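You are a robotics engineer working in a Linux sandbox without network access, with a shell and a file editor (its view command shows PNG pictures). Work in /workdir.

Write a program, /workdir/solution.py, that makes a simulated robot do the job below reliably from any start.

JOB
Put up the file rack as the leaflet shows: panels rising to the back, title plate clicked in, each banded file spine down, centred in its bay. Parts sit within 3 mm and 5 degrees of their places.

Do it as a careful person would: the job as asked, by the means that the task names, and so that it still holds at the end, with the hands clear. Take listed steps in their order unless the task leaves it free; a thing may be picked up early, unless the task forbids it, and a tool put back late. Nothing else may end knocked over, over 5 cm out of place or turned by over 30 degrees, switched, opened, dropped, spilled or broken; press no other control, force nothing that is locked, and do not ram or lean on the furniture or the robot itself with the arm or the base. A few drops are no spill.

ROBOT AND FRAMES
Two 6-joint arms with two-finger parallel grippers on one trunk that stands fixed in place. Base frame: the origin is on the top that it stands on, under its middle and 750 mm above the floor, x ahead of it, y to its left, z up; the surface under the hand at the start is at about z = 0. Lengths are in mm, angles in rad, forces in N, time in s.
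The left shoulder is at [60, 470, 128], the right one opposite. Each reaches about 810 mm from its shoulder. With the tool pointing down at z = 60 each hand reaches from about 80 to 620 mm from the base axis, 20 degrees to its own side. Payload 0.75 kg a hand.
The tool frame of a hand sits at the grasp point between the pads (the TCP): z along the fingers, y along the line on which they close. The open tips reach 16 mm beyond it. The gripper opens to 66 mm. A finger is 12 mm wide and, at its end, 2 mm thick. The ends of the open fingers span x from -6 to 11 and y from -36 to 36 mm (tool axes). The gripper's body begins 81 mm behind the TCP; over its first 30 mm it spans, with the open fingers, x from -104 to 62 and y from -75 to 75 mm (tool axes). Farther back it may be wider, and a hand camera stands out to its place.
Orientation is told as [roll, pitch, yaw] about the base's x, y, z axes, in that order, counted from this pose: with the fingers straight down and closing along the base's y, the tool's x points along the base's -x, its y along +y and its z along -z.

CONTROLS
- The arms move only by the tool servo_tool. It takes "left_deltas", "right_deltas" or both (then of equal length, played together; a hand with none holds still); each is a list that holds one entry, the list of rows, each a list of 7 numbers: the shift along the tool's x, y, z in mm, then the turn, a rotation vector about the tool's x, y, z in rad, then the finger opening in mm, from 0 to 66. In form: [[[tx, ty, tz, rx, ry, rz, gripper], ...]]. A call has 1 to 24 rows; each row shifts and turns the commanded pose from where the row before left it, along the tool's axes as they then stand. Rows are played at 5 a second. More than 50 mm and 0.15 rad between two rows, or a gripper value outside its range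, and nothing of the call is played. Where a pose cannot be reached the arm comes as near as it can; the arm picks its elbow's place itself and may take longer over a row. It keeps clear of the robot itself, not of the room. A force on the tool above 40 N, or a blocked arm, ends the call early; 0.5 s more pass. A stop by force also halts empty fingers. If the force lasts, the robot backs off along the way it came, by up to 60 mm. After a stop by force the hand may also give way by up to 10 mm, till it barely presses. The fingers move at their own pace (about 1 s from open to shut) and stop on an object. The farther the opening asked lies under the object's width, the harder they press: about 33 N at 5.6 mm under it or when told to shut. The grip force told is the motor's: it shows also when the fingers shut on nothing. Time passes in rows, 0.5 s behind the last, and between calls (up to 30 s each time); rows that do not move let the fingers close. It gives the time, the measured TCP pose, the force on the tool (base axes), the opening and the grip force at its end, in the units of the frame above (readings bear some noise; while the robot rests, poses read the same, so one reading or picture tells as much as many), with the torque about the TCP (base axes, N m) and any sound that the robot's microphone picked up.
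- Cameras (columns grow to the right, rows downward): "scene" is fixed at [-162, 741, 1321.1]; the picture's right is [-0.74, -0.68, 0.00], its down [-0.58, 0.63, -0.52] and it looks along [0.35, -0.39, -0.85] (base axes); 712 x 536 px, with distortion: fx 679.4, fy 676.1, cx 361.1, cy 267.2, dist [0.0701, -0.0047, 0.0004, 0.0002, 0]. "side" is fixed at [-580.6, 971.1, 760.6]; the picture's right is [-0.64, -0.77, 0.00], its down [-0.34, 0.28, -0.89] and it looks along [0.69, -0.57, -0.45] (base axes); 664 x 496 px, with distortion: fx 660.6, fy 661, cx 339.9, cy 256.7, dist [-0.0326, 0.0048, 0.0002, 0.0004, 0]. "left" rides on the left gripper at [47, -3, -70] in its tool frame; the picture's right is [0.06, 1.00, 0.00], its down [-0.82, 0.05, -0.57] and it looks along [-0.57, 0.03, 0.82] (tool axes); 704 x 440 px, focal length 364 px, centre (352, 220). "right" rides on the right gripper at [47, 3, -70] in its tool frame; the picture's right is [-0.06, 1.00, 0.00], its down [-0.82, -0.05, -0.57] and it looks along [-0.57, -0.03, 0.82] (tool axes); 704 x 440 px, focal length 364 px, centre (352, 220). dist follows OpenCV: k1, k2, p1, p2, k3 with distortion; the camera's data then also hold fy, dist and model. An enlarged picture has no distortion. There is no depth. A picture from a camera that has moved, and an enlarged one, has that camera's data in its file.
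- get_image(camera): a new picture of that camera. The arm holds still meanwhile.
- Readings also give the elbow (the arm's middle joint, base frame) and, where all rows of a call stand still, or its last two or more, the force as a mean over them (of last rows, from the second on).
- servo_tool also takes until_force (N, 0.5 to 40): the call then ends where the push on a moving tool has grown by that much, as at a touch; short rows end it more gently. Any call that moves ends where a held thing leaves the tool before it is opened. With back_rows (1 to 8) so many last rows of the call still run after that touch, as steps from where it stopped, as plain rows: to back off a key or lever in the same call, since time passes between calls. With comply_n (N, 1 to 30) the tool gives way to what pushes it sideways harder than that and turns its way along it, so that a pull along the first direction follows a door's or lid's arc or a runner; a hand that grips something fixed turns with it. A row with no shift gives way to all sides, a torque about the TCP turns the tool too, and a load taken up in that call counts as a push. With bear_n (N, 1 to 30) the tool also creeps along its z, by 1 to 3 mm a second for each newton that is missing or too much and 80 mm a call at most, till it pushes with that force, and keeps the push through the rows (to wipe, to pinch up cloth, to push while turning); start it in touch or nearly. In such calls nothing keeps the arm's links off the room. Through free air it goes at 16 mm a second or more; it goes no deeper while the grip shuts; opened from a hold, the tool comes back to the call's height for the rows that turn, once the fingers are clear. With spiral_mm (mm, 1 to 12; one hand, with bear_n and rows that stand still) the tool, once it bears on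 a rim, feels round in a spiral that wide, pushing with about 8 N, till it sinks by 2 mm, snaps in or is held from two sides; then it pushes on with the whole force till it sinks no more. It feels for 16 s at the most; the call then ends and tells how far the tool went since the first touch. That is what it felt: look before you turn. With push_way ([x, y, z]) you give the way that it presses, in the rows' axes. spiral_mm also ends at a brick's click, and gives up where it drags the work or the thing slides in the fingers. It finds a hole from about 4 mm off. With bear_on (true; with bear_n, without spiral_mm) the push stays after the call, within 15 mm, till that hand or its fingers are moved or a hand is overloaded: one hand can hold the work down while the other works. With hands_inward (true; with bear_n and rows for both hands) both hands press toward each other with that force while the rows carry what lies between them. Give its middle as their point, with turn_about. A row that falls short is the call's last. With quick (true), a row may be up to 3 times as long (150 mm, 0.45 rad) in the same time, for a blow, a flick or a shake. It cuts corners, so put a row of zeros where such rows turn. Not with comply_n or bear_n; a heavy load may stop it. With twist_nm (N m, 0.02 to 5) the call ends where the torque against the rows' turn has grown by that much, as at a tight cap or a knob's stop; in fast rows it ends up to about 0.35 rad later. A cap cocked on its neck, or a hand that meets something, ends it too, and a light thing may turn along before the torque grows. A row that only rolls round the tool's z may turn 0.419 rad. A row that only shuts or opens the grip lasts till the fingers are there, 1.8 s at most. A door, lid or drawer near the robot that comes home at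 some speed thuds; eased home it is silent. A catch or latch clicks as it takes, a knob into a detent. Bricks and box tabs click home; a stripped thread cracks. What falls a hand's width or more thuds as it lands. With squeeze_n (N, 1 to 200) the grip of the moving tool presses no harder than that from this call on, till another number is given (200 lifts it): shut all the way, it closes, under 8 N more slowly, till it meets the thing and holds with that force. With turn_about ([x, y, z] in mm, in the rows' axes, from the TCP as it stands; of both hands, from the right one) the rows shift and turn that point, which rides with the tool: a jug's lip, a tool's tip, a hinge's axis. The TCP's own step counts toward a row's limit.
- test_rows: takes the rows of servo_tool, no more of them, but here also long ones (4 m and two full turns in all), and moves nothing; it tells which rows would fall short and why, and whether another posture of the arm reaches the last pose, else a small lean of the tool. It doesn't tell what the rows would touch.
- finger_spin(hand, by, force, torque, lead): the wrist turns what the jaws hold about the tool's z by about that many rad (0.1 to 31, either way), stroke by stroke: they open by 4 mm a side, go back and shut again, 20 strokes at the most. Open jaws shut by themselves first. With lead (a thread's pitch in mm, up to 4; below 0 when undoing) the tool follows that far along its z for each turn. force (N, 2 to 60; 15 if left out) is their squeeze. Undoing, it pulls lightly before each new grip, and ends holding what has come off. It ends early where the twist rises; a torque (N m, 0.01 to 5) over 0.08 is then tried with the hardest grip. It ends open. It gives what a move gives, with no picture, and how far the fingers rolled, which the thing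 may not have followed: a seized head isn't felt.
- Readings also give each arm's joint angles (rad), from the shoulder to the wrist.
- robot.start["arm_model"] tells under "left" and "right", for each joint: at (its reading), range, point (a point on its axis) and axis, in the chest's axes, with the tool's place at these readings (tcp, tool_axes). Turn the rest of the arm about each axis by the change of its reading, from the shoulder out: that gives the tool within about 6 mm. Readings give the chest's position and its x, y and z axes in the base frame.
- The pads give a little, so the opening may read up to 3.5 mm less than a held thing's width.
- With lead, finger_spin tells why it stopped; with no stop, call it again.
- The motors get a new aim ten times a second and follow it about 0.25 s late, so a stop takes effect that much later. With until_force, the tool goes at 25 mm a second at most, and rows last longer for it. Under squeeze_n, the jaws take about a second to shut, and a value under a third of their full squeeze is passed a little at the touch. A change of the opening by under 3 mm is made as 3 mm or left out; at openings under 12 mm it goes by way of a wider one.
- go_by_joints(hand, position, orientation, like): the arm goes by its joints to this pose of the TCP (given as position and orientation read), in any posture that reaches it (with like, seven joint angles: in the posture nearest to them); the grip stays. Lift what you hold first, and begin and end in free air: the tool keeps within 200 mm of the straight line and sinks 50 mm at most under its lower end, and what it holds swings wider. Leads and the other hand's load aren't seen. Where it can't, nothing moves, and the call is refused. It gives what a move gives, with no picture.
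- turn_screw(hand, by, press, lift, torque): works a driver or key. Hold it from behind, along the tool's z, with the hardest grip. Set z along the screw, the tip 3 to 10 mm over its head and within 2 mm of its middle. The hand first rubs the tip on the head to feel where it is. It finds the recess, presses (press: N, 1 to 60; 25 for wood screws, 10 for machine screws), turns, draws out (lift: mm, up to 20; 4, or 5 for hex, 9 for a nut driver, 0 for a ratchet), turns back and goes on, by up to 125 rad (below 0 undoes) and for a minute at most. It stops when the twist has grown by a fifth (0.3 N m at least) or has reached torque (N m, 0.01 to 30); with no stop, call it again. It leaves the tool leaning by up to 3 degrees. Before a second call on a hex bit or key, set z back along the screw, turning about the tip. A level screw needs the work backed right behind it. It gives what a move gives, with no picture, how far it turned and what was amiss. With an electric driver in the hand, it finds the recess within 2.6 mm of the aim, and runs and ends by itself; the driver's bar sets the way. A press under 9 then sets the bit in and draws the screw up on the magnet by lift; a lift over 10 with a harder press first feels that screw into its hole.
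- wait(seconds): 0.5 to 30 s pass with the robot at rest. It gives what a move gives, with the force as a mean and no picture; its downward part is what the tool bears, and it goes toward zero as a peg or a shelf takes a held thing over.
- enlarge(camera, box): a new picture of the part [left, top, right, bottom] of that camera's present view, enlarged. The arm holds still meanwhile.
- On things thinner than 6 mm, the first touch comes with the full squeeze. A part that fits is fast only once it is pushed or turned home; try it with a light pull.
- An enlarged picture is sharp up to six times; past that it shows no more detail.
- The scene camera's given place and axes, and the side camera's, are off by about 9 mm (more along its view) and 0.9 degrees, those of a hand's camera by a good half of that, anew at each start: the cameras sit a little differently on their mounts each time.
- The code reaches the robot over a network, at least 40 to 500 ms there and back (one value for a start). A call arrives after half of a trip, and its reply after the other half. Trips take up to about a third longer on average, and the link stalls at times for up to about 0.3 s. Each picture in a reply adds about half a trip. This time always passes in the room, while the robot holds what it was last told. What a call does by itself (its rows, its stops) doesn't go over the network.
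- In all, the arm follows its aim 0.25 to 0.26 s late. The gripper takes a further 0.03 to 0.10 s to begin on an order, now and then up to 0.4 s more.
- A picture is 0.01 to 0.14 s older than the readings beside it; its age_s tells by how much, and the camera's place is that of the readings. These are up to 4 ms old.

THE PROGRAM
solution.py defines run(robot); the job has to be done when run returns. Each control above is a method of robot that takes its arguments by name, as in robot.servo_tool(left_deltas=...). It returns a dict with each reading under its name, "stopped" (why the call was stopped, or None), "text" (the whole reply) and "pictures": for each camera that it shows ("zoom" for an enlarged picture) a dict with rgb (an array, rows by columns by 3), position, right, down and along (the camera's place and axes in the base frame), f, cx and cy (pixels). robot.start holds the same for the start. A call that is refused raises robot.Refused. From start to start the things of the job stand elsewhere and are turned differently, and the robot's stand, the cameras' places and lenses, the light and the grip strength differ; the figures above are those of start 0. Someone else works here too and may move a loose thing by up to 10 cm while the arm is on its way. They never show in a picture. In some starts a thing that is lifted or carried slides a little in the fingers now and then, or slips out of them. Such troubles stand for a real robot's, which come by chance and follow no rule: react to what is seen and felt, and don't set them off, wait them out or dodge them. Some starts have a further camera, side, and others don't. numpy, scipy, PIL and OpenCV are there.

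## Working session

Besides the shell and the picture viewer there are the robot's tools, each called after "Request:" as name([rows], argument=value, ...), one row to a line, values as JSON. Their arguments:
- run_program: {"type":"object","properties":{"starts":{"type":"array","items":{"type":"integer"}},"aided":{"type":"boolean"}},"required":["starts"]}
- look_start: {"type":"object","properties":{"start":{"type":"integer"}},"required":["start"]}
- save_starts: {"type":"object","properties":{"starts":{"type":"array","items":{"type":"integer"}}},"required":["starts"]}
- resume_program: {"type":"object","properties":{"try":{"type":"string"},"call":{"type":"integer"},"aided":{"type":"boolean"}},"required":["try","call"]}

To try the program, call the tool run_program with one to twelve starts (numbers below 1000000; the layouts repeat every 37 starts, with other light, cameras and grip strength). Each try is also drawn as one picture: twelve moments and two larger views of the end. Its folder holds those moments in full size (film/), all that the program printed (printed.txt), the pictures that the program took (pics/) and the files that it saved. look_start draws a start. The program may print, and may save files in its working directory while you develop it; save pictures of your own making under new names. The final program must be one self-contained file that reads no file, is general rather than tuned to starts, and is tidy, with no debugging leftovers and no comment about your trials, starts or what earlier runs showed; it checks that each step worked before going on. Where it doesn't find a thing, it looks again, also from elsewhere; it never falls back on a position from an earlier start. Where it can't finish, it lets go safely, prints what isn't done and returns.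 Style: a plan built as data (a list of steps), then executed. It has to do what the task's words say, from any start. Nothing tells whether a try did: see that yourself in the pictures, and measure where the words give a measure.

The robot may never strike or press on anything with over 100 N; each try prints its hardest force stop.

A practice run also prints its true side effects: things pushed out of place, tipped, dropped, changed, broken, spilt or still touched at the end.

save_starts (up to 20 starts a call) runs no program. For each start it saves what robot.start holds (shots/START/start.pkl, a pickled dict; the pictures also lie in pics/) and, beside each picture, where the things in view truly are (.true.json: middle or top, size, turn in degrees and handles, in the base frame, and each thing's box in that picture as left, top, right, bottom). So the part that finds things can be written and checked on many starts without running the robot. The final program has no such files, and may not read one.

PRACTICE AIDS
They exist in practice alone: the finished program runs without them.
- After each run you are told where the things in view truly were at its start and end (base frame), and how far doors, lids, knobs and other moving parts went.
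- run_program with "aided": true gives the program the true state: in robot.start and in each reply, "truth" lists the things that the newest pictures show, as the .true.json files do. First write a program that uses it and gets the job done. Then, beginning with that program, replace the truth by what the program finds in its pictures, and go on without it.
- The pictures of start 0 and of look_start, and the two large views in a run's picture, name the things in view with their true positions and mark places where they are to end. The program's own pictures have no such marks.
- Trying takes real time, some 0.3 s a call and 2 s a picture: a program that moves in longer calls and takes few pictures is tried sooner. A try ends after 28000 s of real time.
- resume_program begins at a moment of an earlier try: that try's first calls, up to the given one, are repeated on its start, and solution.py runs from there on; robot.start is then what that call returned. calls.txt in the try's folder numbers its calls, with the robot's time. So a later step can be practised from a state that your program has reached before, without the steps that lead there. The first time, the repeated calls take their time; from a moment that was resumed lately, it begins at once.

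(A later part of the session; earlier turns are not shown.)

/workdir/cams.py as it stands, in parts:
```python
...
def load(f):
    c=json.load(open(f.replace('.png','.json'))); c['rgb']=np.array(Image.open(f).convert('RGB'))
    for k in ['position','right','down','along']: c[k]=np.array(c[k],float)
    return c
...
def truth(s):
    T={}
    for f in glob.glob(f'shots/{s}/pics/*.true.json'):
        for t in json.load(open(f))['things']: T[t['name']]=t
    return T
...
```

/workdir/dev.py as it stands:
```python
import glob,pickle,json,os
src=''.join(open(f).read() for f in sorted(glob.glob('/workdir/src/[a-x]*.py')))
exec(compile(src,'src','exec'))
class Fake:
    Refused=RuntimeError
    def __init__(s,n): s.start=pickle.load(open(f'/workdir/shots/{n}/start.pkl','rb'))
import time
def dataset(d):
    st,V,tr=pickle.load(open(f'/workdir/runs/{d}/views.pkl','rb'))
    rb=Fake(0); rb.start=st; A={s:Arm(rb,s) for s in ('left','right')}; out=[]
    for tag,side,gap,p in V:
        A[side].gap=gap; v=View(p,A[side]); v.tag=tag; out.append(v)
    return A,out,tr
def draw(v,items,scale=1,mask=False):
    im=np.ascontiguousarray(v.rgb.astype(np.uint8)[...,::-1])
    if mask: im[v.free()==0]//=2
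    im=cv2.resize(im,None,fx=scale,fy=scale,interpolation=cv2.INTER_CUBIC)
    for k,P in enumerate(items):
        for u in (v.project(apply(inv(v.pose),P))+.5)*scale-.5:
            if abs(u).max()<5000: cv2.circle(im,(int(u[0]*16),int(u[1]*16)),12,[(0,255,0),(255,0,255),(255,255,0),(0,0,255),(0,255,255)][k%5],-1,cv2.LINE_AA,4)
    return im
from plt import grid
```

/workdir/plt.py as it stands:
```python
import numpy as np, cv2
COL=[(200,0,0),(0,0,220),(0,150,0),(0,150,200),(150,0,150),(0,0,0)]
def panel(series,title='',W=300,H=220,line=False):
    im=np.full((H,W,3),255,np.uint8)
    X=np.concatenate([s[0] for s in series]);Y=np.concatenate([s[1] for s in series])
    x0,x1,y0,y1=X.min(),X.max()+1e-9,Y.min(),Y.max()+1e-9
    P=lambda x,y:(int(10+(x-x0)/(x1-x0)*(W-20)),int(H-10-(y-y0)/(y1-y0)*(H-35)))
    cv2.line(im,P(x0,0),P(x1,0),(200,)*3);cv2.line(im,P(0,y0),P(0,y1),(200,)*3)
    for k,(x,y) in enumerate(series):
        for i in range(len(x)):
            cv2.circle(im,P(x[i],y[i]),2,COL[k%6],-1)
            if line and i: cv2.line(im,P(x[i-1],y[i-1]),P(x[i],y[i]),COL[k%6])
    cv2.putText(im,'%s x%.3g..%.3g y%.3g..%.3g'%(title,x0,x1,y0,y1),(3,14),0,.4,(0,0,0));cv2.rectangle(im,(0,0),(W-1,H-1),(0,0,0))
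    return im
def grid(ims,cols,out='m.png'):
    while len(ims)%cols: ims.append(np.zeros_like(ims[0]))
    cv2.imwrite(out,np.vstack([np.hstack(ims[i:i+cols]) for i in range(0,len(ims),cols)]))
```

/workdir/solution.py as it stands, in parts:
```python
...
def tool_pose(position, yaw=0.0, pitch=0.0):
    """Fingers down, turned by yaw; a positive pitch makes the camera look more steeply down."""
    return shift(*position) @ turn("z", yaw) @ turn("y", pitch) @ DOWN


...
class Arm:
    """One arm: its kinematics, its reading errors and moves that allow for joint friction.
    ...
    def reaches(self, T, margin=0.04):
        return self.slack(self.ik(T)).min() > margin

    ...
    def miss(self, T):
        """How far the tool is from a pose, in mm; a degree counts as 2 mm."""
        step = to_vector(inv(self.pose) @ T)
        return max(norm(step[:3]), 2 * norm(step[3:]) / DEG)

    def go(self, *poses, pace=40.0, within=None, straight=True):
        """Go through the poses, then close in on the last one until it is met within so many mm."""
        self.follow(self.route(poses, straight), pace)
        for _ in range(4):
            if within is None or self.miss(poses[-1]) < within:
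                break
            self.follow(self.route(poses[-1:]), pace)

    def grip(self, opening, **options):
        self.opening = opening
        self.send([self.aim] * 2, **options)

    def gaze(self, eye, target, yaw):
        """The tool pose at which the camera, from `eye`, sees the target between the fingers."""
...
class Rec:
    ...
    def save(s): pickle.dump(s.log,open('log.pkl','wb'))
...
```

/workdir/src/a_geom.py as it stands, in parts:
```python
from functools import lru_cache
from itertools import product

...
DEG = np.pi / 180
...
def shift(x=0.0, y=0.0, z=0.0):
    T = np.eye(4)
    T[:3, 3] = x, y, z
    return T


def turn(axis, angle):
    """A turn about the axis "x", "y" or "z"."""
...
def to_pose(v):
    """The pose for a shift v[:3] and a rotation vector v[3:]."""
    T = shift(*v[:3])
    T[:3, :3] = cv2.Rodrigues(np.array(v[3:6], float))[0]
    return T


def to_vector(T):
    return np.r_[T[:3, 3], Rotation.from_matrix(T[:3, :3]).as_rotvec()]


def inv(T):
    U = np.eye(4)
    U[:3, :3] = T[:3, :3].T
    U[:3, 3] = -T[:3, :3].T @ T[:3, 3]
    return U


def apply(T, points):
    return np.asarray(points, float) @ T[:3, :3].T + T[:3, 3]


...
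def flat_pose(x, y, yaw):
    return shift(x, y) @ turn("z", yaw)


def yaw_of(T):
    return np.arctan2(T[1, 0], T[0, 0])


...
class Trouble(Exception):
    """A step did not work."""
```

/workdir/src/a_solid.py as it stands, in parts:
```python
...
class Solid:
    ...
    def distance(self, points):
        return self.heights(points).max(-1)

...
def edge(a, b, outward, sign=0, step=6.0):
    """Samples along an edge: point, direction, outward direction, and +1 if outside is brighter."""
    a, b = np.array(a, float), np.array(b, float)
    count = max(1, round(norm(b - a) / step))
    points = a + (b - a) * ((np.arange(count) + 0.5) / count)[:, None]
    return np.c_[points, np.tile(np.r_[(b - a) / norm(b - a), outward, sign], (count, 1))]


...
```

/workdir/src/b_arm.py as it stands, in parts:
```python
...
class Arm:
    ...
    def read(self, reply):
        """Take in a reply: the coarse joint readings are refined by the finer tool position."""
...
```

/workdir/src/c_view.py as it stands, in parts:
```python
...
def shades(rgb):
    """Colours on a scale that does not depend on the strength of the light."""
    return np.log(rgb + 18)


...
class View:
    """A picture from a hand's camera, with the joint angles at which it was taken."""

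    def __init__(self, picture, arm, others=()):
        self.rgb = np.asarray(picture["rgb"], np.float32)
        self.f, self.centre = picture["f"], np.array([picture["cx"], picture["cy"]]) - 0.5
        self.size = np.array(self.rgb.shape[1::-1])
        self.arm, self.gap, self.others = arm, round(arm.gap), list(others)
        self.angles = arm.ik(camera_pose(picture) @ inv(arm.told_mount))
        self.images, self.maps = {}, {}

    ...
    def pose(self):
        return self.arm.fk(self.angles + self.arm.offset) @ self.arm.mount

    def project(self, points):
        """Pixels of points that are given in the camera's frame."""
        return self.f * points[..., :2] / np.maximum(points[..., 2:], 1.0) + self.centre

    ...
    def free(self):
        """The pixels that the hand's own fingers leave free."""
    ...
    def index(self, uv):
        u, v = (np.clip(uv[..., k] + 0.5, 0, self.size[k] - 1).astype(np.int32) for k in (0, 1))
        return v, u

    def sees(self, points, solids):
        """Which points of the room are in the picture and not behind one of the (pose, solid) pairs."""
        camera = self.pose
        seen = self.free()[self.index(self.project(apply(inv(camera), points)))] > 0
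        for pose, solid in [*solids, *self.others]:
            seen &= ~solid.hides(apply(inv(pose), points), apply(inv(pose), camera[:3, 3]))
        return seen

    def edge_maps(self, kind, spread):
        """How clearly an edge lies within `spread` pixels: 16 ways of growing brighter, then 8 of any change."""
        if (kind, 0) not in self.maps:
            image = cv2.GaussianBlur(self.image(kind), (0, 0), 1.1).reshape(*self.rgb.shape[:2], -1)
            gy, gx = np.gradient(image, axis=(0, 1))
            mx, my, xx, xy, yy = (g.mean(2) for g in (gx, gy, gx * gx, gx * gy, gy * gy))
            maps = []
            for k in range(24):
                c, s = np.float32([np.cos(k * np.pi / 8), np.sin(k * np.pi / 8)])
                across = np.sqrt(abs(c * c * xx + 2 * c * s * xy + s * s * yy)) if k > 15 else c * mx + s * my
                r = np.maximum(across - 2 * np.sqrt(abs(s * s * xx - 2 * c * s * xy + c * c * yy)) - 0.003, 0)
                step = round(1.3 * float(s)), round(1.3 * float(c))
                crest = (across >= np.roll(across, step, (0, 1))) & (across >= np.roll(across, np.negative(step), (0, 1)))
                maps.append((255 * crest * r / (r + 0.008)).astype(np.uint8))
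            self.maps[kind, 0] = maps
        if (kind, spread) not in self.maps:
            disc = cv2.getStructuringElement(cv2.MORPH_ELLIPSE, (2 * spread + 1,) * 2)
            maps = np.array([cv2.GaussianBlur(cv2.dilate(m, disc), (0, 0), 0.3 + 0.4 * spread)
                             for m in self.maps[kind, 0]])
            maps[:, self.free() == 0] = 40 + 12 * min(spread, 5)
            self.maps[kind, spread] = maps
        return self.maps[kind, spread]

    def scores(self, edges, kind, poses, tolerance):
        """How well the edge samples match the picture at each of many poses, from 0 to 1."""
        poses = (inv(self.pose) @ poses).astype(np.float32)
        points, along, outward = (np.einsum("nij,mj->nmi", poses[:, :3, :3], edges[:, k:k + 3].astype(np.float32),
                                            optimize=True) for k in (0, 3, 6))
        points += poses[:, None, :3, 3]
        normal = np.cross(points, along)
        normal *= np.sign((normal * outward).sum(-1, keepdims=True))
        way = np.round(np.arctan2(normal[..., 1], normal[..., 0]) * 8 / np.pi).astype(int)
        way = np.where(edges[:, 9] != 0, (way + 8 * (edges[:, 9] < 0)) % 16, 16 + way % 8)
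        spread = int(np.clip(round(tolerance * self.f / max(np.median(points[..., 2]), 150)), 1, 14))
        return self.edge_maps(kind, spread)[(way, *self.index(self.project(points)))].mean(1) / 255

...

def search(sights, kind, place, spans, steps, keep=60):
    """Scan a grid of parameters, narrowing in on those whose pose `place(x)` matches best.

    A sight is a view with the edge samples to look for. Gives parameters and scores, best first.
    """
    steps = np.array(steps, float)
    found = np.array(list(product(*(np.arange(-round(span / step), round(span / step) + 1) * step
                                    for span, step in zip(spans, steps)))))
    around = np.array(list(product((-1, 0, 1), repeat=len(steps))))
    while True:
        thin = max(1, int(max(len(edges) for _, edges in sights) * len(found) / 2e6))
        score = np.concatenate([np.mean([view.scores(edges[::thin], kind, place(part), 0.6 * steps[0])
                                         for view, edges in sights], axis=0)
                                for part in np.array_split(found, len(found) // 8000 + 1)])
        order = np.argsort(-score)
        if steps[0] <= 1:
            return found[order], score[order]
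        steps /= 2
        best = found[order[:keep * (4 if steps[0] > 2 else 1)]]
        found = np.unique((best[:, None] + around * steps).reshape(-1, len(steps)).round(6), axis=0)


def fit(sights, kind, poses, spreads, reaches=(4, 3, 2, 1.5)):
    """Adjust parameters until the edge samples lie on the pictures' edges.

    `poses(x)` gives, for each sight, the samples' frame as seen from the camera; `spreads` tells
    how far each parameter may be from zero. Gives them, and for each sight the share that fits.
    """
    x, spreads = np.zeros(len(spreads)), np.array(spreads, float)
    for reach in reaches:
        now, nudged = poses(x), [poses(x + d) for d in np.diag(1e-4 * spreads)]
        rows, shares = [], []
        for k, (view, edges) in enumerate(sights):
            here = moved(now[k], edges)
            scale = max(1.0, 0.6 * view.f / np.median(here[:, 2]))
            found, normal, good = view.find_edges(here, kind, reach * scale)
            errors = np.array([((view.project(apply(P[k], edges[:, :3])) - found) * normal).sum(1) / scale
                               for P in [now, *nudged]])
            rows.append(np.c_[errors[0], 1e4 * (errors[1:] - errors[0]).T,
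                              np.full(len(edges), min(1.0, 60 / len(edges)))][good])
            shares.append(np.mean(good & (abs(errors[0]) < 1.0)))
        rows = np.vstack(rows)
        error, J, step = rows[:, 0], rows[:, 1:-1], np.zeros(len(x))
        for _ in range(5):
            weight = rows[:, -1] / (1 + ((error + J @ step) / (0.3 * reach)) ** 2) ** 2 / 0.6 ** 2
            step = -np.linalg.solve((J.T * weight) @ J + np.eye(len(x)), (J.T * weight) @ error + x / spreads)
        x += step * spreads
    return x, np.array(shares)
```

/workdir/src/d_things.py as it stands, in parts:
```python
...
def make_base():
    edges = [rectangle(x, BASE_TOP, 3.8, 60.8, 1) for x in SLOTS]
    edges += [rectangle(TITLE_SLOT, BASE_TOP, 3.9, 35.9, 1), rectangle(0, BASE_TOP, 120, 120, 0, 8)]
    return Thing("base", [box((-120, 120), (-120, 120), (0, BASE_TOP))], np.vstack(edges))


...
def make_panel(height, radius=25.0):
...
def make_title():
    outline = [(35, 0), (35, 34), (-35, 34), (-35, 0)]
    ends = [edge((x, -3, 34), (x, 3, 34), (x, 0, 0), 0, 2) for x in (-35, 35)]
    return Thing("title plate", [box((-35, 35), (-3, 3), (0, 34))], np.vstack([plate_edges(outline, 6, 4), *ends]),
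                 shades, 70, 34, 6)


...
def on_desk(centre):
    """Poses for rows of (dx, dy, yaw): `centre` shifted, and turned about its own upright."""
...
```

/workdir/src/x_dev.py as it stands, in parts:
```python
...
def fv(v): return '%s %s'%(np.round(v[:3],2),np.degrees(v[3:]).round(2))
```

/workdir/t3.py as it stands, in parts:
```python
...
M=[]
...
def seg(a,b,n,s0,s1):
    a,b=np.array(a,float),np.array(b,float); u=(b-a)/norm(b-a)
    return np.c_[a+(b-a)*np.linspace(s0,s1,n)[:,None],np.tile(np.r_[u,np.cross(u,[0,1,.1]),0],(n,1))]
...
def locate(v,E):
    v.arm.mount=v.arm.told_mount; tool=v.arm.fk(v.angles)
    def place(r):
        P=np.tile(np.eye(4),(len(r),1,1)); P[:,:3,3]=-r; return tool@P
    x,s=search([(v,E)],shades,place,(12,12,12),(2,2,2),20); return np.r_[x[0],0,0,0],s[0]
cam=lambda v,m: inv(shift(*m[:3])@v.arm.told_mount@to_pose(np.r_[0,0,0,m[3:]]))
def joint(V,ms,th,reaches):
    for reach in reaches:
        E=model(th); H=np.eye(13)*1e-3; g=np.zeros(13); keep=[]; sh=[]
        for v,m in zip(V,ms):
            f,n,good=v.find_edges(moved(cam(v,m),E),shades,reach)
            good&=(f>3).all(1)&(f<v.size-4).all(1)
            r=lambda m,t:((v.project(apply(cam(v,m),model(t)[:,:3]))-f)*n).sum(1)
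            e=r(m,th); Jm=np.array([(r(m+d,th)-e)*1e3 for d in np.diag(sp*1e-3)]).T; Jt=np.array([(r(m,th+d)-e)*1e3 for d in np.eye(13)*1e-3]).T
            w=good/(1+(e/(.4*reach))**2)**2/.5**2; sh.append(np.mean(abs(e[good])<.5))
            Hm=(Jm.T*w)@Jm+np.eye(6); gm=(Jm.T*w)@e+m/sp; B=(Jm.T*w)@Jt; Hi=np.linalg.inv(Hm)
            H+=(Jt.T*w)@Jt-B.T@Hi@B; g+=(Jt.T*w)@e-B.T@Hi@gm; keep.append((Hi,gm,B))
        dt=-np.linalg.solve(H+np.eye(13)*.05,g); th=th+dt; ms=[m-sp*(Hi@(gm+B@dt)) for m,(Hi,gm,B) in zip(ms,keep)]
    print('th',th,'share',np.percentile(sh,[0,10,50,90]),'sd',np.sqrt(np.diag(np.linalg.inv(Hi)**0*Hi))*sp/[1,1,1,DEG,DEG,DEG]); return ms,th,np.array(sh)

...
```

View /workdir/m.png

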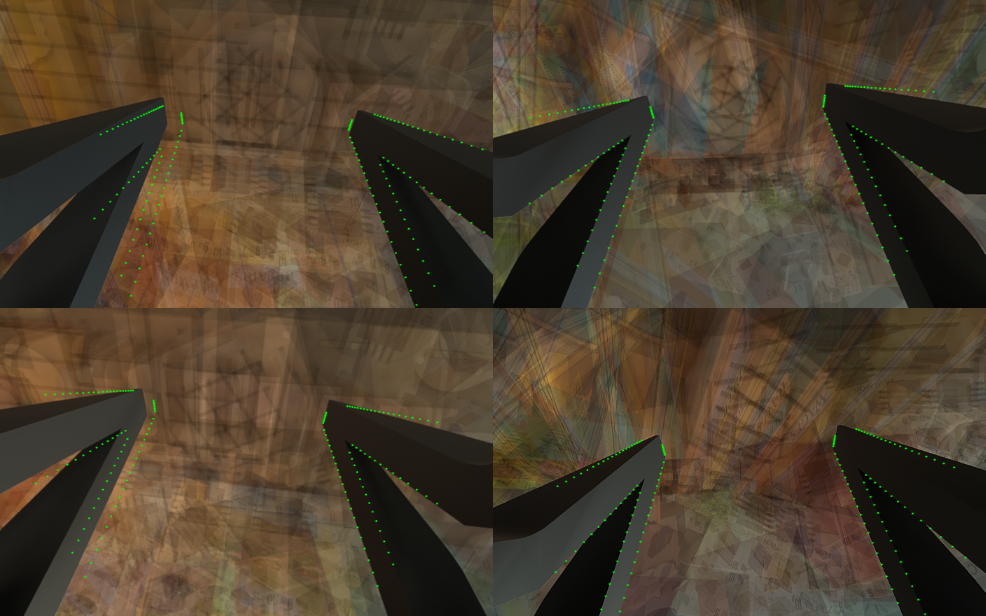

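```bash
cd /workdir && python3 - <<'E'
s=open('t3.py').read()
a=s.index('# theta'); b=s.index('def seg'); c=s.index('Lp=[')
s=s[:a]+'''
# P1 P2 P3(x,y) A(x,y,z) P4(x,y) P5(x,y) L1a(x,y) L1b(x,y)
th=np.array([5,-5, -14,33, 1,33,-6, 13,33, -6,33, 6,35, 20,45.]); NT=15
def lines(t):
    return [((t[0],33,16),(t[1],33,16),8,.12,.88),((t[1],33,16),(t[2],t[3],-40),20,.05,1),(t[4:7],(t[7],t[8],-35),14,.15,1),(t[4:7],(t[9],t[10],-40),14,.15,1),((t[11],t[12],14),(t[13],t[14],-25),20,0,1)]
def model(t): return np.vstack([seg(np.multiply(a,(1,s,1)),np.multiply(b,(1,s,1)),n,s0,s1) for s in (-1,1) for a,b,n,s0,s1 in lines(t)])
'''+s[b:c].replace('np.eye(13)','np.eye(NT)').replace('zeros(13)','zeros(NT)')+'''
K={0:([(233,140),(238,176),(137,440),(205,203),(0,345),(100,440),(229,139),(0,193)],[(511,158),(500,193),(595,440),(540,222),(704,357),(640,440),(516,157),(704,208)]),
1:([(219,137),(230,171),(139,440),(196,193),(31,307),(98,440),(216,136),(0,197)],[(477,120),(472,156),(590,440),(503,173),(674,276),(630,440),(482,119),(704,154)]),
6:([(216,157),(223,192),(125,440),(189,216),(0,351),(88,440),(212,157),(0,215)],[(474,171),(465,204),(544,440),(497,232),(700,386),(581,440),(478,171),(704,242)]),
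7:([(230,145),(238,179),(154,440),(208,200),(36,318),(118,440),(226,145),(0,204)],[(482,132),(476,167),(592,440),(508,186),(674,290),(631,440),(486,132),(704,174)])}
th0=th.copy()
def res(x):
    t=x[:NT]; E=model(t); o=[x[NT:],(t-th0)/15]
    for j,(i0,QQ) in enumerate(K.items()):
      v=M[i0]; m=x[NT+6*j:NT+6*j+6]*sp; U=v.project(apply(cam(v,m),E[:,:3]))
      for k,Q in enumerate(QQ):
        u=U[k*76:]; i=0
        for n,(a,b) in zip((8,20,14,14,20),((0,1),(1,2),(3,4),(3,5),(6,7))):
            d=np.subtract(Q[b],Q[a]); nn=np.array([-d[1],d[0]])/norm(d); o.append((u[[i,i+n-1]]-Q[a])@nn); i+=n
        s=2*k-1; o.append((v.project(apply(cam(v,m),[(t[0],33*s,16)]))[0]-Q[0]))
    return np.concatenate(o)
r=least_squares(res,np.r_[th,np.zeros(24)],loss='soft_l1'); th=r.x[:NT]; print(th,r.x[NT:].reshape(4,6),r.cost,abs(r.fun).max())
ms=[locate(v,model(th)) for v in M]; print(np.array([s for _,s in ms])); ms=[m for m,_ in ms]
ms,th,sh=joint(M,ms,th,(10,8,6,5,4,3,2,2,2))
ms2=[locate(v,model(th))[0] for v in S]
ms2,th2,sh=joint(M+S,ms+ms2,th,(8,6,5,4,3,2,2,2))
ms2=np.array(ms2); ok=sh>.6; print(ok.sum(),fv(ms2[ok].mean(0)),fv(ms2[ok].std(0)))
for m in ms2[:10]: print(fv(m))
grid([cv2.resize(draw(v,[apply(v.pose@cam(v,m),model(th2)[:,:3])]),None,fx=.7,fy=.7) for v,m in zip(M[:4],ms2)],2)
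pickle.dump(th2,open('th.pkl','wb'))
'''
open('t3.py','w').write(s)
E
time python3 t3.py
```

```text
74 [66] [364] [ 47.17  -3.83 -70.76] [-28.09 -26.42  83.63] [ 46.51  -3.33 -70.84] [-28.05 -26.46  83.63]
[ 9.62 -0.36 -1.95 28.44  7.46 31.55 -7.94 14.52 32.7   4.86 29.35 10.64 33.2  22.63 36.43] [[-0.3  -0.65  2.23 -0.37 -4.65 -2.14]
 [-0.79  0.09 -1.13 -2.81  1.55  1.38]
 [ 0.87  0.56  0.36  4.76  0.74  0.92]
 [-0.32 -0.56 -1.46  0.46  2.18 -1.18]] 57.44384082882857 9.806227935386238
[0.35 0.4  0.37 0.48 0.5  0.48 0.44 0.57 0.38 0.47]
th [  9.62  -0.95 -18.47  37.16   2.96  34.64  -2.13   9.96  37.36  -9.54  37.72   9.4   35.56  17.5   51.84] share [0.6  0.82 0.92 0.96] sd [0.05 0.09 0.07 0.06 0.06 0.02]
th [  9.62  -1.61 -20.04  37.68   1.99  34.92  -1.58   8.78  38.07 -10.69  38.05   8.57  36.26  16.68  52.47] share [0.35 0.82 0.93 0.96] sd [0.06 0.1  0.08 0.06 0.06 0.02]
82 [ 0.02 -0.45  0.36] [-0.02 -0.1   0.  ] [4.05 2.92 5.28] [0.32 0.29 0.25]
[-2.51 -4.28  6.63] [-0.05 -0.35 -0.34]
[-5.22  2.11 -5.07] [ 0.03 -0.38  0.3 ]
[-5.5   2.53 -0.62] [-0.34  0.61  0.12]
[ 6.44 -2.46  1.67] [-0.    0.14 -0.06]
[-0.59  1.09  1.23] [-0.26 -0.02  0.46]
[ 6.21  2.55 -4.16] [ 0.29  0.14 -0.17]
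[3.33 2.32 1.93] [ 0.4  -0.08  0.08]
[-2.38 -0.19 -5.05] [ 0.27  0.05 -0.48]
[ 0.18 -7.25  5.91] [-0.02 -0.65 -0.09]
[-5.68 -3.09 10.94] [-0.5  -0.13 -0.07]
real	0m23.089s
user	0m30.001s
sys	0m2.880s
```

```bash
cd /workdir && python3 - <<'E'
s=open('src/c_view.py').read()
s=s.replace('''    def __init__(self, picture, arm, others=()):
        self.rgb =''','''    def __init__(self, picture, arm, others=(), gap=None):
        self.picture, self.rgb =''').replace('''np.asarray(picture["rgb"], np.float32)
        self.f''','''picture, np.asarray(picture["rgb"], np.float32)
        self.f''').replace("arm, round(arm.gap), list(others)","arm, round(gap or arm.gap), list(others)")
open('src/c_view.py','w').write(s)
E
cat > src/e_calib.py <<'E'


# ---------------------------------------------------------------- calibration

FINGER_LINES = [((8, 33, 16), (-0.3, 33, 16)), ((-2.5, 33.2, 13.2), (-20, 37.7, -40)),
                ((3, 35.4, -6.6), (8.8, 38.1, -35)), ((0.1, 35.4, -7.3), (-10.7, 38.05, -40)),
                ((8.6, 36.3, 14), (16.7, 52.5, -25))]


def fit_mount(views):
    """Find how a camera sits on its hand, from the open fingers' edges in the mean of its pictures."""
    arm = views[0].arm
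    mean = np.exp(np.mean([shades(view.rgb) for view in views], axis=0)) - 18
    view = View({**views[0].picture, "rgb": mean}, arm, gap=400)
    edges = np.vstack([edge(np.multiply(a, (1, s, 1)), np.multiply(b, (1, s, 1)), (1, s, 0), 0, norm(np.subtract(a, b)) / 14)
                       for s in (-1, 1) for a, b in FINGER_LINES])
    arm.mount = arm.told_mount
    tool = view.pose @ inv(arm.mount)
    found, _ = search([(view, edges)], shades, lambda rows: tool @ np.array([shift(*-row) for row in rows]),
                      (14, 12, 18), (2, 2, 2), 20)

    def mount(x):
        return shift(*found[0]) @ arm.told_mount @ to_pose(x)

    x, shares = fit([(view, edges)], shades, lambda x: [inv(mount(x))], [3] * 3 + [0.4 * DEG] * 3, (4, 3, 2, 1.5, 1))
    arm.mount = mount(x)
    return shares[0]
E
cat > t4.py <<'E'
from dev import *
out=pickle.load(open('pnp.pkl','rb')); base=make_base()
for d,Z in out.items():
    A,V,tr=dataset(d); c=tr['slotted rack base']['centre']; M0={}
    for side,a in A.items():
        vs=[v for v in V if v.arm is a]
        t=time.time(); s=fit_mount(vs); M0[side]=a.mount; s2=fit_mount(vs[:1]); m2=a.mount; s3=fit_mount(vs[-4:]); m3=a.mount; a.mount=M0[side]
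        print('  ',side,round(s,2),fv(to_vector(inv(a.told_mount)@a.mount)),round(s2,2),fv(to_vector(inv(m2)@a.mount)),round(s3,2),fv(to_vector(inv(m3)@a.mount)),round(time.time()-t,1))
    Z=[z for z in Z if z[1]>.7]
    sp=np.r_[np.tile(np.r_[np.array([1.5,1.,1.,3,2,3])*DEG,.7,.7,.7,[.15*DEG]*3],2),100,100,1]
    def setx(x):
        for k,a in enumerate(A.values()): a.offset=x[12*k:12*k+6]; a.mount=M0[a.side]@to_pose(x[12*k+6:12*k+12])
        return flat_pose(c[0]+x[24],c[1]+x[25],x[26])
    def res(x):
        B=setx(x*sp); o=[x]
        for i,sh,P,e in Z:
            p=e[::max(1,len(e)//20),:3]; o.append((V[i].project(apply(inv(V[i].pose)@B,p))-V[i].project(apply(P,p))).ravel()/.6)
        return np.concatenate(o)
    r=least_squares(res,np.zeros(27),loss='soft_l1'); x0=r.x*sp
    def poses(x):
        B=setx(x); return [inv(V[z[0]].pose)@B for z in Z]
    src2=None
    x,sh=fit([(V[z[0]],z[3]) for z in Z],shades,poses,sp,(4,3,2,1.5,1.5),x0); B=setx(x)
    print(d,'base err',x0[24:26],x[24:26],round(x[26]/DEG-tr['slotted rack base']['yaw']-90,2),sh)
    for k,a in enumerate(A.values()): print('   ',a.offset/DEG,fv(x[12*k+6:12*k+12]))
E
python3 - <<'E'
s=open('/workdir/src/c_view.py').read()
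s=s.replace("reaches=(4, 3, 2, 1.5)):","reaches=(4, 3, 2, 1.5), start=0.0):").replace("x, spreads = np.zeros(len(spreads)), np","x, spreads = np.zeros(len(spreads)) + start, np")
open('/workdir/src/c_view.py','w').write(s)
E
python3 t4.py
```

```text
   left 0.98 [-4.65 -2.    6.75] [-0.02 -0.2  -0.33] 1.0 [-0.05 -0.05  0.11] [0.01 0.05 0.02] 0.99 [-0.01 -0.01  0.05] [0.01 0.01 0.01] 0.6
   right 1.0 [ 2.1   7.06 -1.24] [ 0.03 -0.19  0.27] 1.0 [0.   0.02 0.14] [0.05 0.02 0.01] 1.0 [ 0.06 -0.03 -0.02] [-0.02 -0.02  0.01] 0.6
011_start20 base err [ 3.95 -1.28] [6.03 0.22] 0.23 [0.99 1.   0.99 0.98 1.   0.97 0.99 0.99 0.96 1.   0.98]
    [ 0.69  0.24 -0.61 -1.31 -0.41 -0.98] [-0.01  0.74 -0.34] [-0.08  0.01  0.01]
    [-1.15 -0.11  0.01  2.84 -0.78 -2.93] [-0.81 -0.01 -0.48] [ 0.05 -0.24 -0.14]
   left 0.85 [ 1.72  6.77 -1.51] [ 0.06  0.13 -0.26] 0.99 [-1.03  1.48 -4.08] [ 0.18 -0.14 -0.37] 1.0 [-1.08  1.47 -4.16] [ 0.16 -0.11 -0.35] 0.6
   right 0.99 [-2.71 -6.09 -2.25] [ 0.02  0.04 -0.04] 0.99 [-0.03 -0.02  0.03] [-0.01  0.01 -0.01] 0.99 [ 0.01  0.01 -0.01] [ 0.01 -0.01  0.  ] 0.5
011_start26 base err [-2.37 -1.37] [-3.18 -1.18] -0.02 [0.97 0.91 0.99 0.99 0.89 0.99 0.98 0.99 1.   1.  ]
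    [ 0.27  0.16 -0.17 -2.17  0.02 -2.24] [1.12 0.27 0.54] [-0.18  0.33  0.18]
    [ 0.17 -0.2   0.28 -0.66  1.06 -0.38] [-0.37  0.23 -0.29] [-0.05 -0.05 -0.01]
   left 1.0 [ 0.96 -0.06  1.36] [-0.14  0.03  0.42] 1.0 [-0.04 -0.1   0.22] [-0.02  0.06  0.08] 1.0 [-0.07  0.01  0.05] [0.01 0.04 0.02] 0.5
   right 1.0 [ 2.4  -3.15 -6.94] [ 0.08  0.03 -0.12] 1.0 [ 0.08 -0.28  0.29] [-0.11 -0.03  0.06] 1.0 [ 0.01 -0.01  0.01] [0.   0.01 0.01] 0.5
011_start32 base err [ 9.8  13.56] [2.56 5.25] 0.26 [1.   0.99 0.98 0.97 0.97 0.94 0.99 1.   0.98 1.   0.97]
    [-0.86  0.27 -0.26  4.19 -0.04  0.14] [ 0.16  0.37 -0.13] [-0.06  0.07  0.04]
    [ 0.88  0.2  -0.2  -0.29 -2.75  0.26] [0.32 0.16 0.1 ] [ 0.06 -0.06 -0.06]
   left 1.0 [ 2.46 -4.   -0.19] [ 0.19 -0.05  0.06] 1.0 [0.06 0.01 0.04] [ 0.02 -0.03 -0.01] 1.0 [ 0.04 -0.01 -0.01] [-0.01 -0.02  0.02] 0.6
   right 1.0 [ 0.06  4.66 -2.73] [ 0.15  0.   -0.43] 1.0 [ 0.   -0.05  0.2 ] [ 0.02  0.02 -0.  ] 1.0 [ 0.1  -0.03  0.05] [-0.   -0.05 -0.02] 0.5
011_start1 base err [-2.12 -2.5 ] [-2.51 -2.83] 0.05 [0.97 0.98 0.99 1.   1.   0.96 0.99 0.86 0.98 1.   0.96]
    [ 0.33 -0.09 -0.11 -1.61  0.73  0.42] [-0.42  0.19 -0.36] [ 0.11 -0.1  -0.05]
    [ 1.49  0.06 -0.21 -4.16 -0.4  -1.98] [ 0.01 -0.68 -0.05] [ 0.21 -0.04 -0.03]
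   left 0.98 [-7.73 -3.92  4.56] [-0.   -0.32 -0.12] 1.0 [ 0.06 -0.04  0.14] [ 0.03 -0.02  0.01] 1.0 [ 0.2  -0.03 -0.1 ] [ 0.02 -0.09  0.09] 0.5
   right 0.93 [-2.83 -1.17 12.28] [-0.17 -0.07 -0.07] 0.99 [ 0.04  0.1  -0.06] [ 0.06 -0.06 -0.03] 0.96 [ 0.    0.01 -0.02] [0.01 0.01 0.01] 0.5
011_start23 base err [ 4.38 -0.71] [ 5.68 -0.92] 0.2 [0.95 0.96 0.99 0.9  0.96 0.94 0.96 0.97 0.97 0.98 1.  ]
    [ 0.14 -0.04 -0.31 -0.66 -0.71  0.89] [-0.38  0.51 -0.05] [-0.1  -0.14 -0.08]
    [ 1.26  0.51 -0.6  -3.45 -1.61 -4.74] [0.01 0.27 0.24] [-0.16 -0.04 -0.04]
```

```bash
cd /workdir && python3 - <<'E'
s=open('src/c_view.py').read()
s=s.replace('''    def __init__(self, picture, arm, others=(), gap=None):
        self.picture, self.rgb = picture, np''','''    def __init__(self, picture, arm, others=()):
        self.rgb = np''').replace("round(gap or arm.gap)","round(arm.gap)")
s=s.replace('''    def scores(self, edges, kind, poses, tolerance):''','''    def scores(self, edges, kind, poses, tolerance, masked=True):''')
s=s.replace('''            maps[:, self.free() == 0] = 40 + 12 * min(spread, 5)
''','''            maps[:, self.free() == 0] = 40 + 12 * min(spread, 5)
''').replace(", masked=True):","):")
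s=s.replace('''def search(sights''','''def distinct(found, score, apart, count):
    """The best few rows of a search that differ from each other by more than `apart` somewhere."""
    kept = []
    for k in range(len(found)):
        if len(kept) < count and all((abs(found[k] - found[j]) > apart).any() for j in kept):
            kept.append(k)
    return found[kept], score[kept]


def search(sights''')
open('src/c_view.py','w').write(s)
E
cat > src/e_calib.py <<'E'


# ---------------------------------------------------------------- calibration

FINGER_LINES = [((8, 33, 16), (-0.3, 33, 16)), ((-2.5, 33.2, 13.2), (-20, 37.7, -40)),
                ((3, 35.4, -6.6), (8.8, 38.1, -35)), ((0.1, 35.4, -7.3), (-10.7, 38.05, -40)),
                ((8.6, 36.3, 14), (16.7, 52.5, -25))]
FINGER_EDGES = np.vstack([edge(np.multiply(a, (1, s, 1)), np.multiply(b, (1, s, 1)), (1, s, 0), 0, dist(a, b) / 14)
                          for s in (-1, 1) for a, b in FINGER_LINES])
OFFSET_SPREADS = np.array([1.5, 0.7, 0.7, 3, 2, 3]) * DEG


def spreads(mm, degrees):
    return np.r_[[mm] * 3, [degrees * DEG] * 3]


def fit_mount(view):
    """How the camera sits on its hand, from the edges of the open fingers: the share that fits, the pose."""
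    view = copy(view)
    view.images, view.maps = {"free": np.ones(view.size[::-1], np.uint8)}, {}
    told, sights, results = view.arm.told_mount, [(view, FINGER_EDGES)], []
    tool = view.pose @ inv(told)
    found = search(sights, shades, lambda rows: tool @ np.array([shift(*-row) for row in rows]),
                   (14, 12, 18), (2, 2, 2), 20)
    for row in distinct(*found, 1.5, 4)[0]:
        rough = shift(*row) @ told
        x, shares = fit(sights, shades, lambda x: [inv(rough @ to_pose(x))], spreads(3, 0.4), (4, 3, 2, 1.5, 1))
        results.append((shares[0], to_vector(inv(told) @ rough @ to_pose(x))))
    return max(results, key=lambda result: result[0])


def calibrate_mount(arm, views):
    good = list(islice((x for share, x in map(fit_mount, views) if share > 0.92), 3))
    if not good:
        raise Trouble(f"the {arm.side} camera does not make out its fingers")
    arm.mount = arm.told_mount @ to_pose(np.median(good, axis=0))


def sight_base(view, base, near, span, solids=()):
    """The base in one picture, whatever the camera's errors: the share that fits, its pose there, its edges."""
    place, results = on_desk(near), []
    found, _ = search([(view, base.edges)], shades, place, (span, span, 12 * DEG), (8, 8, 4 * DEG))
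    for pitch in (0, -40, 40):
        rough = place(found[:1])[0] @ shift(pitch, 0, BASE_TOP)
        edges = base.edges[view.sees(apply(rough @ shift(z=-BASE_TOP), base.edges[:, :3]), solids)]
        if len(edges) > 0.45 * len(base.edges):
            def seen(x):
                return [inv(view.pose) @ rough @ to_pose(x) @ shift(z=-BASE_TOP)]
            x, shares = fit([(view, edges)], shades, seen, spreads(15, 4), (8, 6, 4, 3, 2, 1.5))
            results.append((shares[0], seen(x)[0], edges))
    return max(results, key=lambda result: result[0], default=(0, None, None))


def calibrate_joints(sightings):
    """Find the joints' reading errors from sightings (view, base in the view, edges). Gives the base's pose."""
    mounts = {view.arm: view.arm.mount for view, _, _ in sightings}
    rough = sightings[0][0].pose @ sightings[0][1]
    scale = np.r_[100, 100, 1, np.tile(np.r_[OFFSET_SPREADS, spreads(0.6, 0.15)], len(mounts))]

    def base_pose(x):
        return flat_pose(*(x[:3] + [rough[0, 3], rough[1, 3], yaw_of(rough)]))

    def poses(x):
        for (arm, mount), part in zip(mounts.items(), x[3:].reshape(-1, 12)):
            arm.offset, arm.mount = part[:6], mount @ to_pose(part[6:])
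        return [inv(view.pose) @ base_pose(x) for view, _, _ in sightings]

    def errors(x):
        return np.concatenate([x] + [(view.project(apply(a, edges[::15, :3])) - view.project(apply(b, edges[::15, :3]))).ravel()
                                     for a, (view, b, edges) in zip(poses(x * scale), sightings)])

    x = least_squares(errors, np.zeros(len(scale)), loss="soft_l1").x * scale
    x, shares = fit([(view, edges) for view, _, edges in sightings], shades, poses, scale, (4, 3, 2, 1.5, 1.5), x)
    poses(x)
    return base_pose(x), shares
E
sed -i 's/^from functools import lru_cache/from copy import copy\nfrom functools import lru_cache/; s/^from itertools import product/from itertools import islice, product\nfrom math import dist/' src/a_geom.py
cat >> dev.py <<'E'
def calibrated(d):
    A,V,tr=dataset(d); f=f'/workdir/runs/{d}/cal.pkl'; base=make_base()
    if not os.path.exists(f):
        for a in A.values(): calibrate_mount(a,[v for v in V if v.arm is a])
        c=tr['slotted rack base']['centre']; Z=[]
        for v in V:
            if v.tag in('base','find'):
                sh,P,e=sight_base(v,base,flat_pose(c[0]+10,c[1]-20,0),72); print(round(sh,2),end=' ')
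                if sh>.75: Z.append((v,P,e))
        B,sh=calibrate_joints(Z); print(sh,B[:2,3]-c[:2])
        pickle.dump((B,[(a.offset,a.mount) for a in A.values()]),open(f,'wb'))
    base.pose,Q=pickle.load(open(f,'rb'))
    for a,(o,m) in zip(A.values(),Q): a.offset,a.mount=o,m
    for v in V: v.images={}
    return A,V,tr,base
DS=['011_start20','011_start26','011_start32','011_start1','011_start23']
E
cat > t.py <<'E'
from dev import *
for d in DS:
    t=time.time(); A,V,tr,base=calibrated(d); print(d,time.time()-t)
d=DS[0]; A,V,tr,base=calibrated(d)
off=base.pose[:3,3]-[*tr['slotted rack base']['centre'][:2],0]
H=dict(tallest=170,tall=150,medium=130,low=110,lowest=90); items=[]
for n,h in H.items():
    t=tr[n+' rack panel']; p=make_panel(h); items.append(apply(shift(*(off+[*t['centre'][:2],5])),p.edges[:,:3]))
t=tr['title plate']; print(t); items.append(apply(shift(*(off+[*t['centre'][:2],8]))@turn('z',90*DEG),make_title().edges[:,:3]))
grid([draw(v,items) for v in V if v.tag=='panels'],2)
E
python3 t.py
```

```text
0.98 1.0 0.95 0.99 1.0 0.97 0.99 0.88 0.96 1.0 0.82 [0.99 1.   0.99 0.98 1.   0.97 0.99 0.99 0.96 1.   0.98] [5.96 0.2 ]
011_start20 7.252106189727783
0 0.98 0.98 0.99 1.0 0.95 0.99 0.97 0.99 1.0 1.0 [0.99 0.96 0.99 0.99 0.95 0.99 0.98 0.99 1.   1.  ] [-0.55 -2.77]
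011_start26 7.120966196060181
1.0 1.0 0.99 0.98 0.97 0.95 0.99 0.82 0.84 0.82 0.85 [1.   0.99 0.98 0.97 0.97 0.94 0.99 1.   0.99 1.   0.97] [2.45 5.23]
011_start32 6.7867937088012695
0.97 0.99 0.95 0.99 1.0 0.97 0.99 0.99 0.99 1.0 0.98 [0.97 0.99 0.99 1.   1.   0.97 0.99 0.81 0.98 1.   0.97] [-2.56 -2.92]
011_start1 6.687754392623901
0.97 0.97 0.97 0.96 0.94 0.96 0.78 0.97 0.97 0.82 1.0 [0.95 0.97 0.99 0.96 0.95 0.95 0.19 0.97 0.77 0.98 1.  ] [ 5.7  -0.78]
011_start23 6.903645753860474
{'name': 'title plate', 'centre': [220.0, 530.0, 25.0], 'size': [70.0, 6.0, 34.0], 'yaw': -90.0, 'tilt': 0, 'foot_top_z': [8.0, 42.0]}
```

View /workdir/m.png

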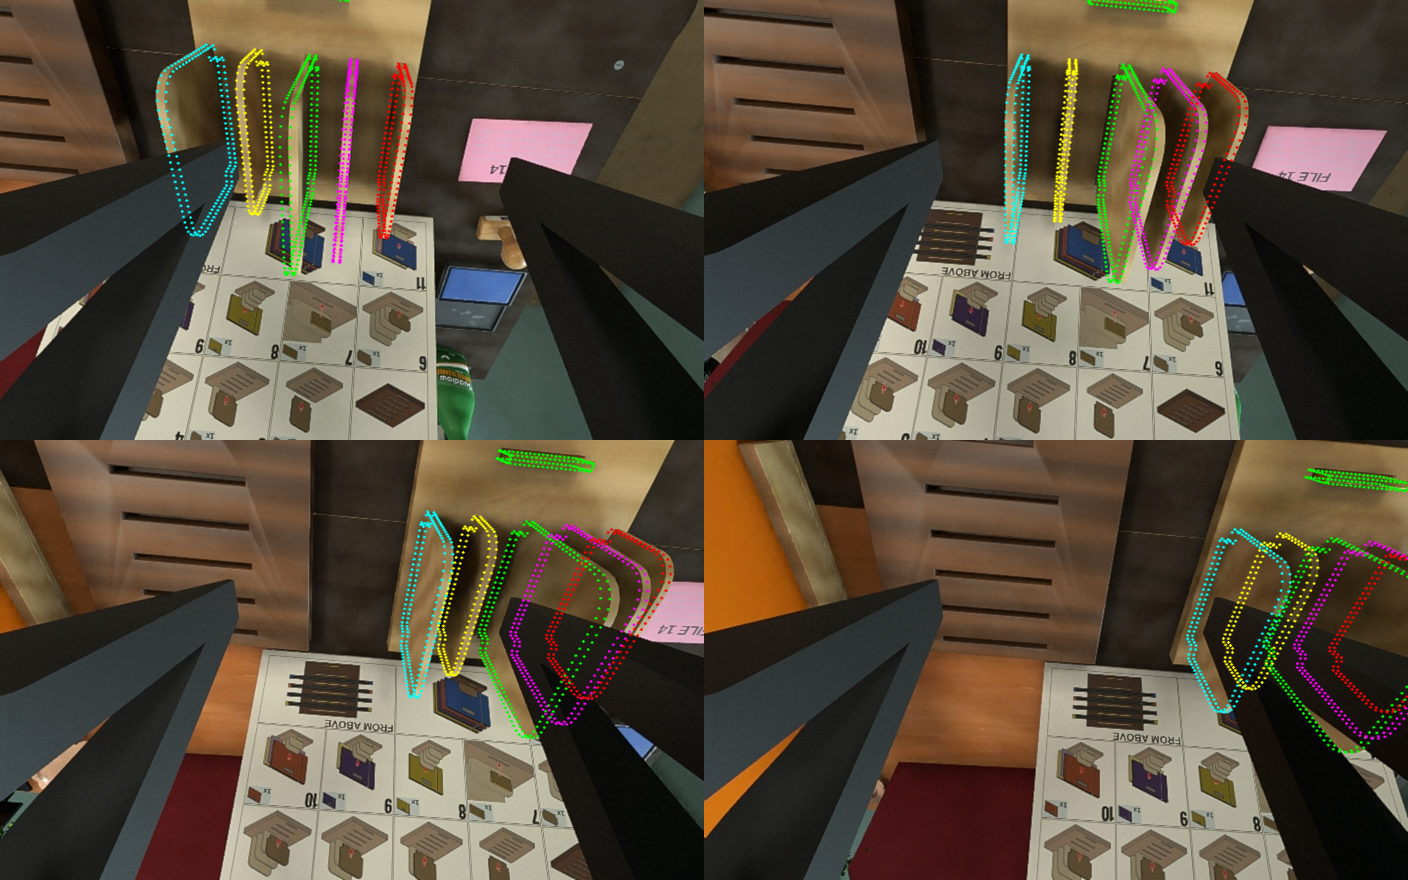

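```bash
cd /workdir && cat > t.py <<'E'
import json,glob,os
R=[]
for s in sorted(map(int,os.listdir('shots'))):
    T={}
    for f in glob.glob(f'shots/{s}/pics/*.true.json'):
        for t in json.load(open(f))['things']: T[t['name']]=t
    b=T['slotted rack base']['centre']; y=T['yellow banded file']
    R.append((b[1],s,y['centre'][0],y['centre'][1],(y['yaw']+180)%180-90))
print('; '.join('%d: by%d y(%d,%d) %d'%(s,by,x,y,w) for by,s,x,y,w in sorted(R)))
E
python3 t.py
cat >> src/a_solid.py <<'E'


def clearance(ones, others):
    """The least distance between two lists of (pose, solid)."""
    def least(a, b):
        points = np.vstack([apply(pose, solid.points) for pose, solid in a])
        return min(solid.distance(apply(inv(pose), points)).min() for pose, solid in b)
    return min(least(ones, others), least(others, ones))
E
cat > e4.py <<'E'
def vantage(a,eye,t,yaw):
    sg=1 if a.side=='left' else -1
    for s in np.arange(0,1.01,.05):
        for dy in (0,20,-20):
            T=a.gaze(np.add(eye,s*np.subtract((170,sg*330,400),eye)),t,(yaw+dy)*DEG)
            if a.reaches(T,.08): return T
def run(robot):
    rb=Rec(robot); B=rb.T('slotted'); y=B[1,3]; V=[]
    L,R=Arm(rb,'left'),Arm(rb,'right'); base=make_base()
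    def see(a,eye,t,yaw):
        T=vantage(a,eye,t,yaw); a.go(T,straight=False); V.append(View(rb.get_image(camera=a.side)['pictures'][a.side],a)); E.append(R.miss(T))
    E=[]
    L.go(tool_pose((260,450,330),0,0),straight=False)
    for d,yaw in (((-190,-120,380),-10),((-130,-150,390),40),((-20,-170,390),100),((-220,-60,380),60),((-60,-130,390),20)): see(R,np.add((320,y,0),d),(320,y,28),yaw)
    calibrate_mount(R,V)
    Z=[(v,*sight_base(v,base,B,24)) for v in V]; Bc,sh=calibrate_joints([(v,P,e) for v,s,P,e in Z if s>.75]); print(np.round(E,1),sh,R.offset/DEG,Bc[:2,3]-B[:2,3])
    def fz(): return np.mean([rb.wait(seconds=.5)['right_force']],0)
    def st():
        rb.get_image(camera='scene'); t=rb.truth['purple banded file']; return t['centre'],t['tilt'],t['foot_top_z']
    R.go(tool_pose((260,-400,360),0,-10*DEG),straight=False); R.grip(40)
    for d,deep in ((0,15),(40,15),(80,15),(120,15),(150,30)):
        st(); t=rb.truth['purple banded file']; yaw=((t['yaw']+180)%180-90)*DEG
        F=Bc@inv(B)@flat_pose(*t['centre'][:2],yaw); G=F@tool_pose((-d,0,243-deep),0,-15*DEG)
        R.go(shift(z=60)@G,within=2); R.go(G,pace=15,within=1.5); R.go(shift(z=5)@G,pace=5); f0=fz(); R.go(G,pace=5); R.grip(0); a=st(); g=R.gap
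        R.go(shift(z=30)@G,pace=8); f1=fz(); b=st(); m=to_vector(inv(shift(z=30)@G)@R.pose); rb.wait(seconds=10); c=st()
        print(d,deep,g,R.reply['right_gripper_force'],f1-f0,R.reply['right_ft_torque'],fv(m),a,b,c)
        R.go(G,pace=8); R.grip(40); R.go(shift(z=60)@G,pace=15)
    rb.save()
E
cat src/[a-x]*.py e4.py > solution.py
```

```text
11: by10 y(399,-260) 19; 14: by10 y(384,-275) -11; 17: by10 y(417,-277) 9; 18: by10 y(338,-245) 0; 22: by10 y(420,-244) 7; 26: by10 y(368,-291) -22; 43: by10 y(407,-250) -11; 44: by10 y(361,-248) -16; 46: by10 y(420,-274) -15; 36: by16 y(418,-265) 8; 24: by85 y(376,-209) -12; 27: by105 y(373,-146) -11; 1: by110 y(361,-147) -11; 33: by110 y(394,-200) -4; 12: by112 y(356,-137) -12; 15: by138 y(369,-151) -3; 19: by160 y(394,-138) -14; 23: by160 y(408,-136) -21; 16: by161 y(360,-114) 10; 0: by178 y(363,-68) 10; 4: by181 y(381,-77) -1; 3: by197 y(362,-121) -1; 28: by200 y(386,-51) 8; 8: by201 y(350,-118) 8; 25: by202 y(381,-119) 0; 34: by202 y(380,-118) 1; 21: by204 y(358,-55) 8; 10: by205 y(366,-112) 9; 35: by209 y(345,-111) 4; 2: by210 y(378,-53) 4; 5: by210 y(341,-122) -5; 13: by210 y(413,-95) 9; 20: by210 y(370,-45) 5; 30: by210 y(369,-58) 17; 31: by210 y(381,-71) 10; 29: by215 y(344,-86) 3; 32: by223 y(401,-100) 6
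```

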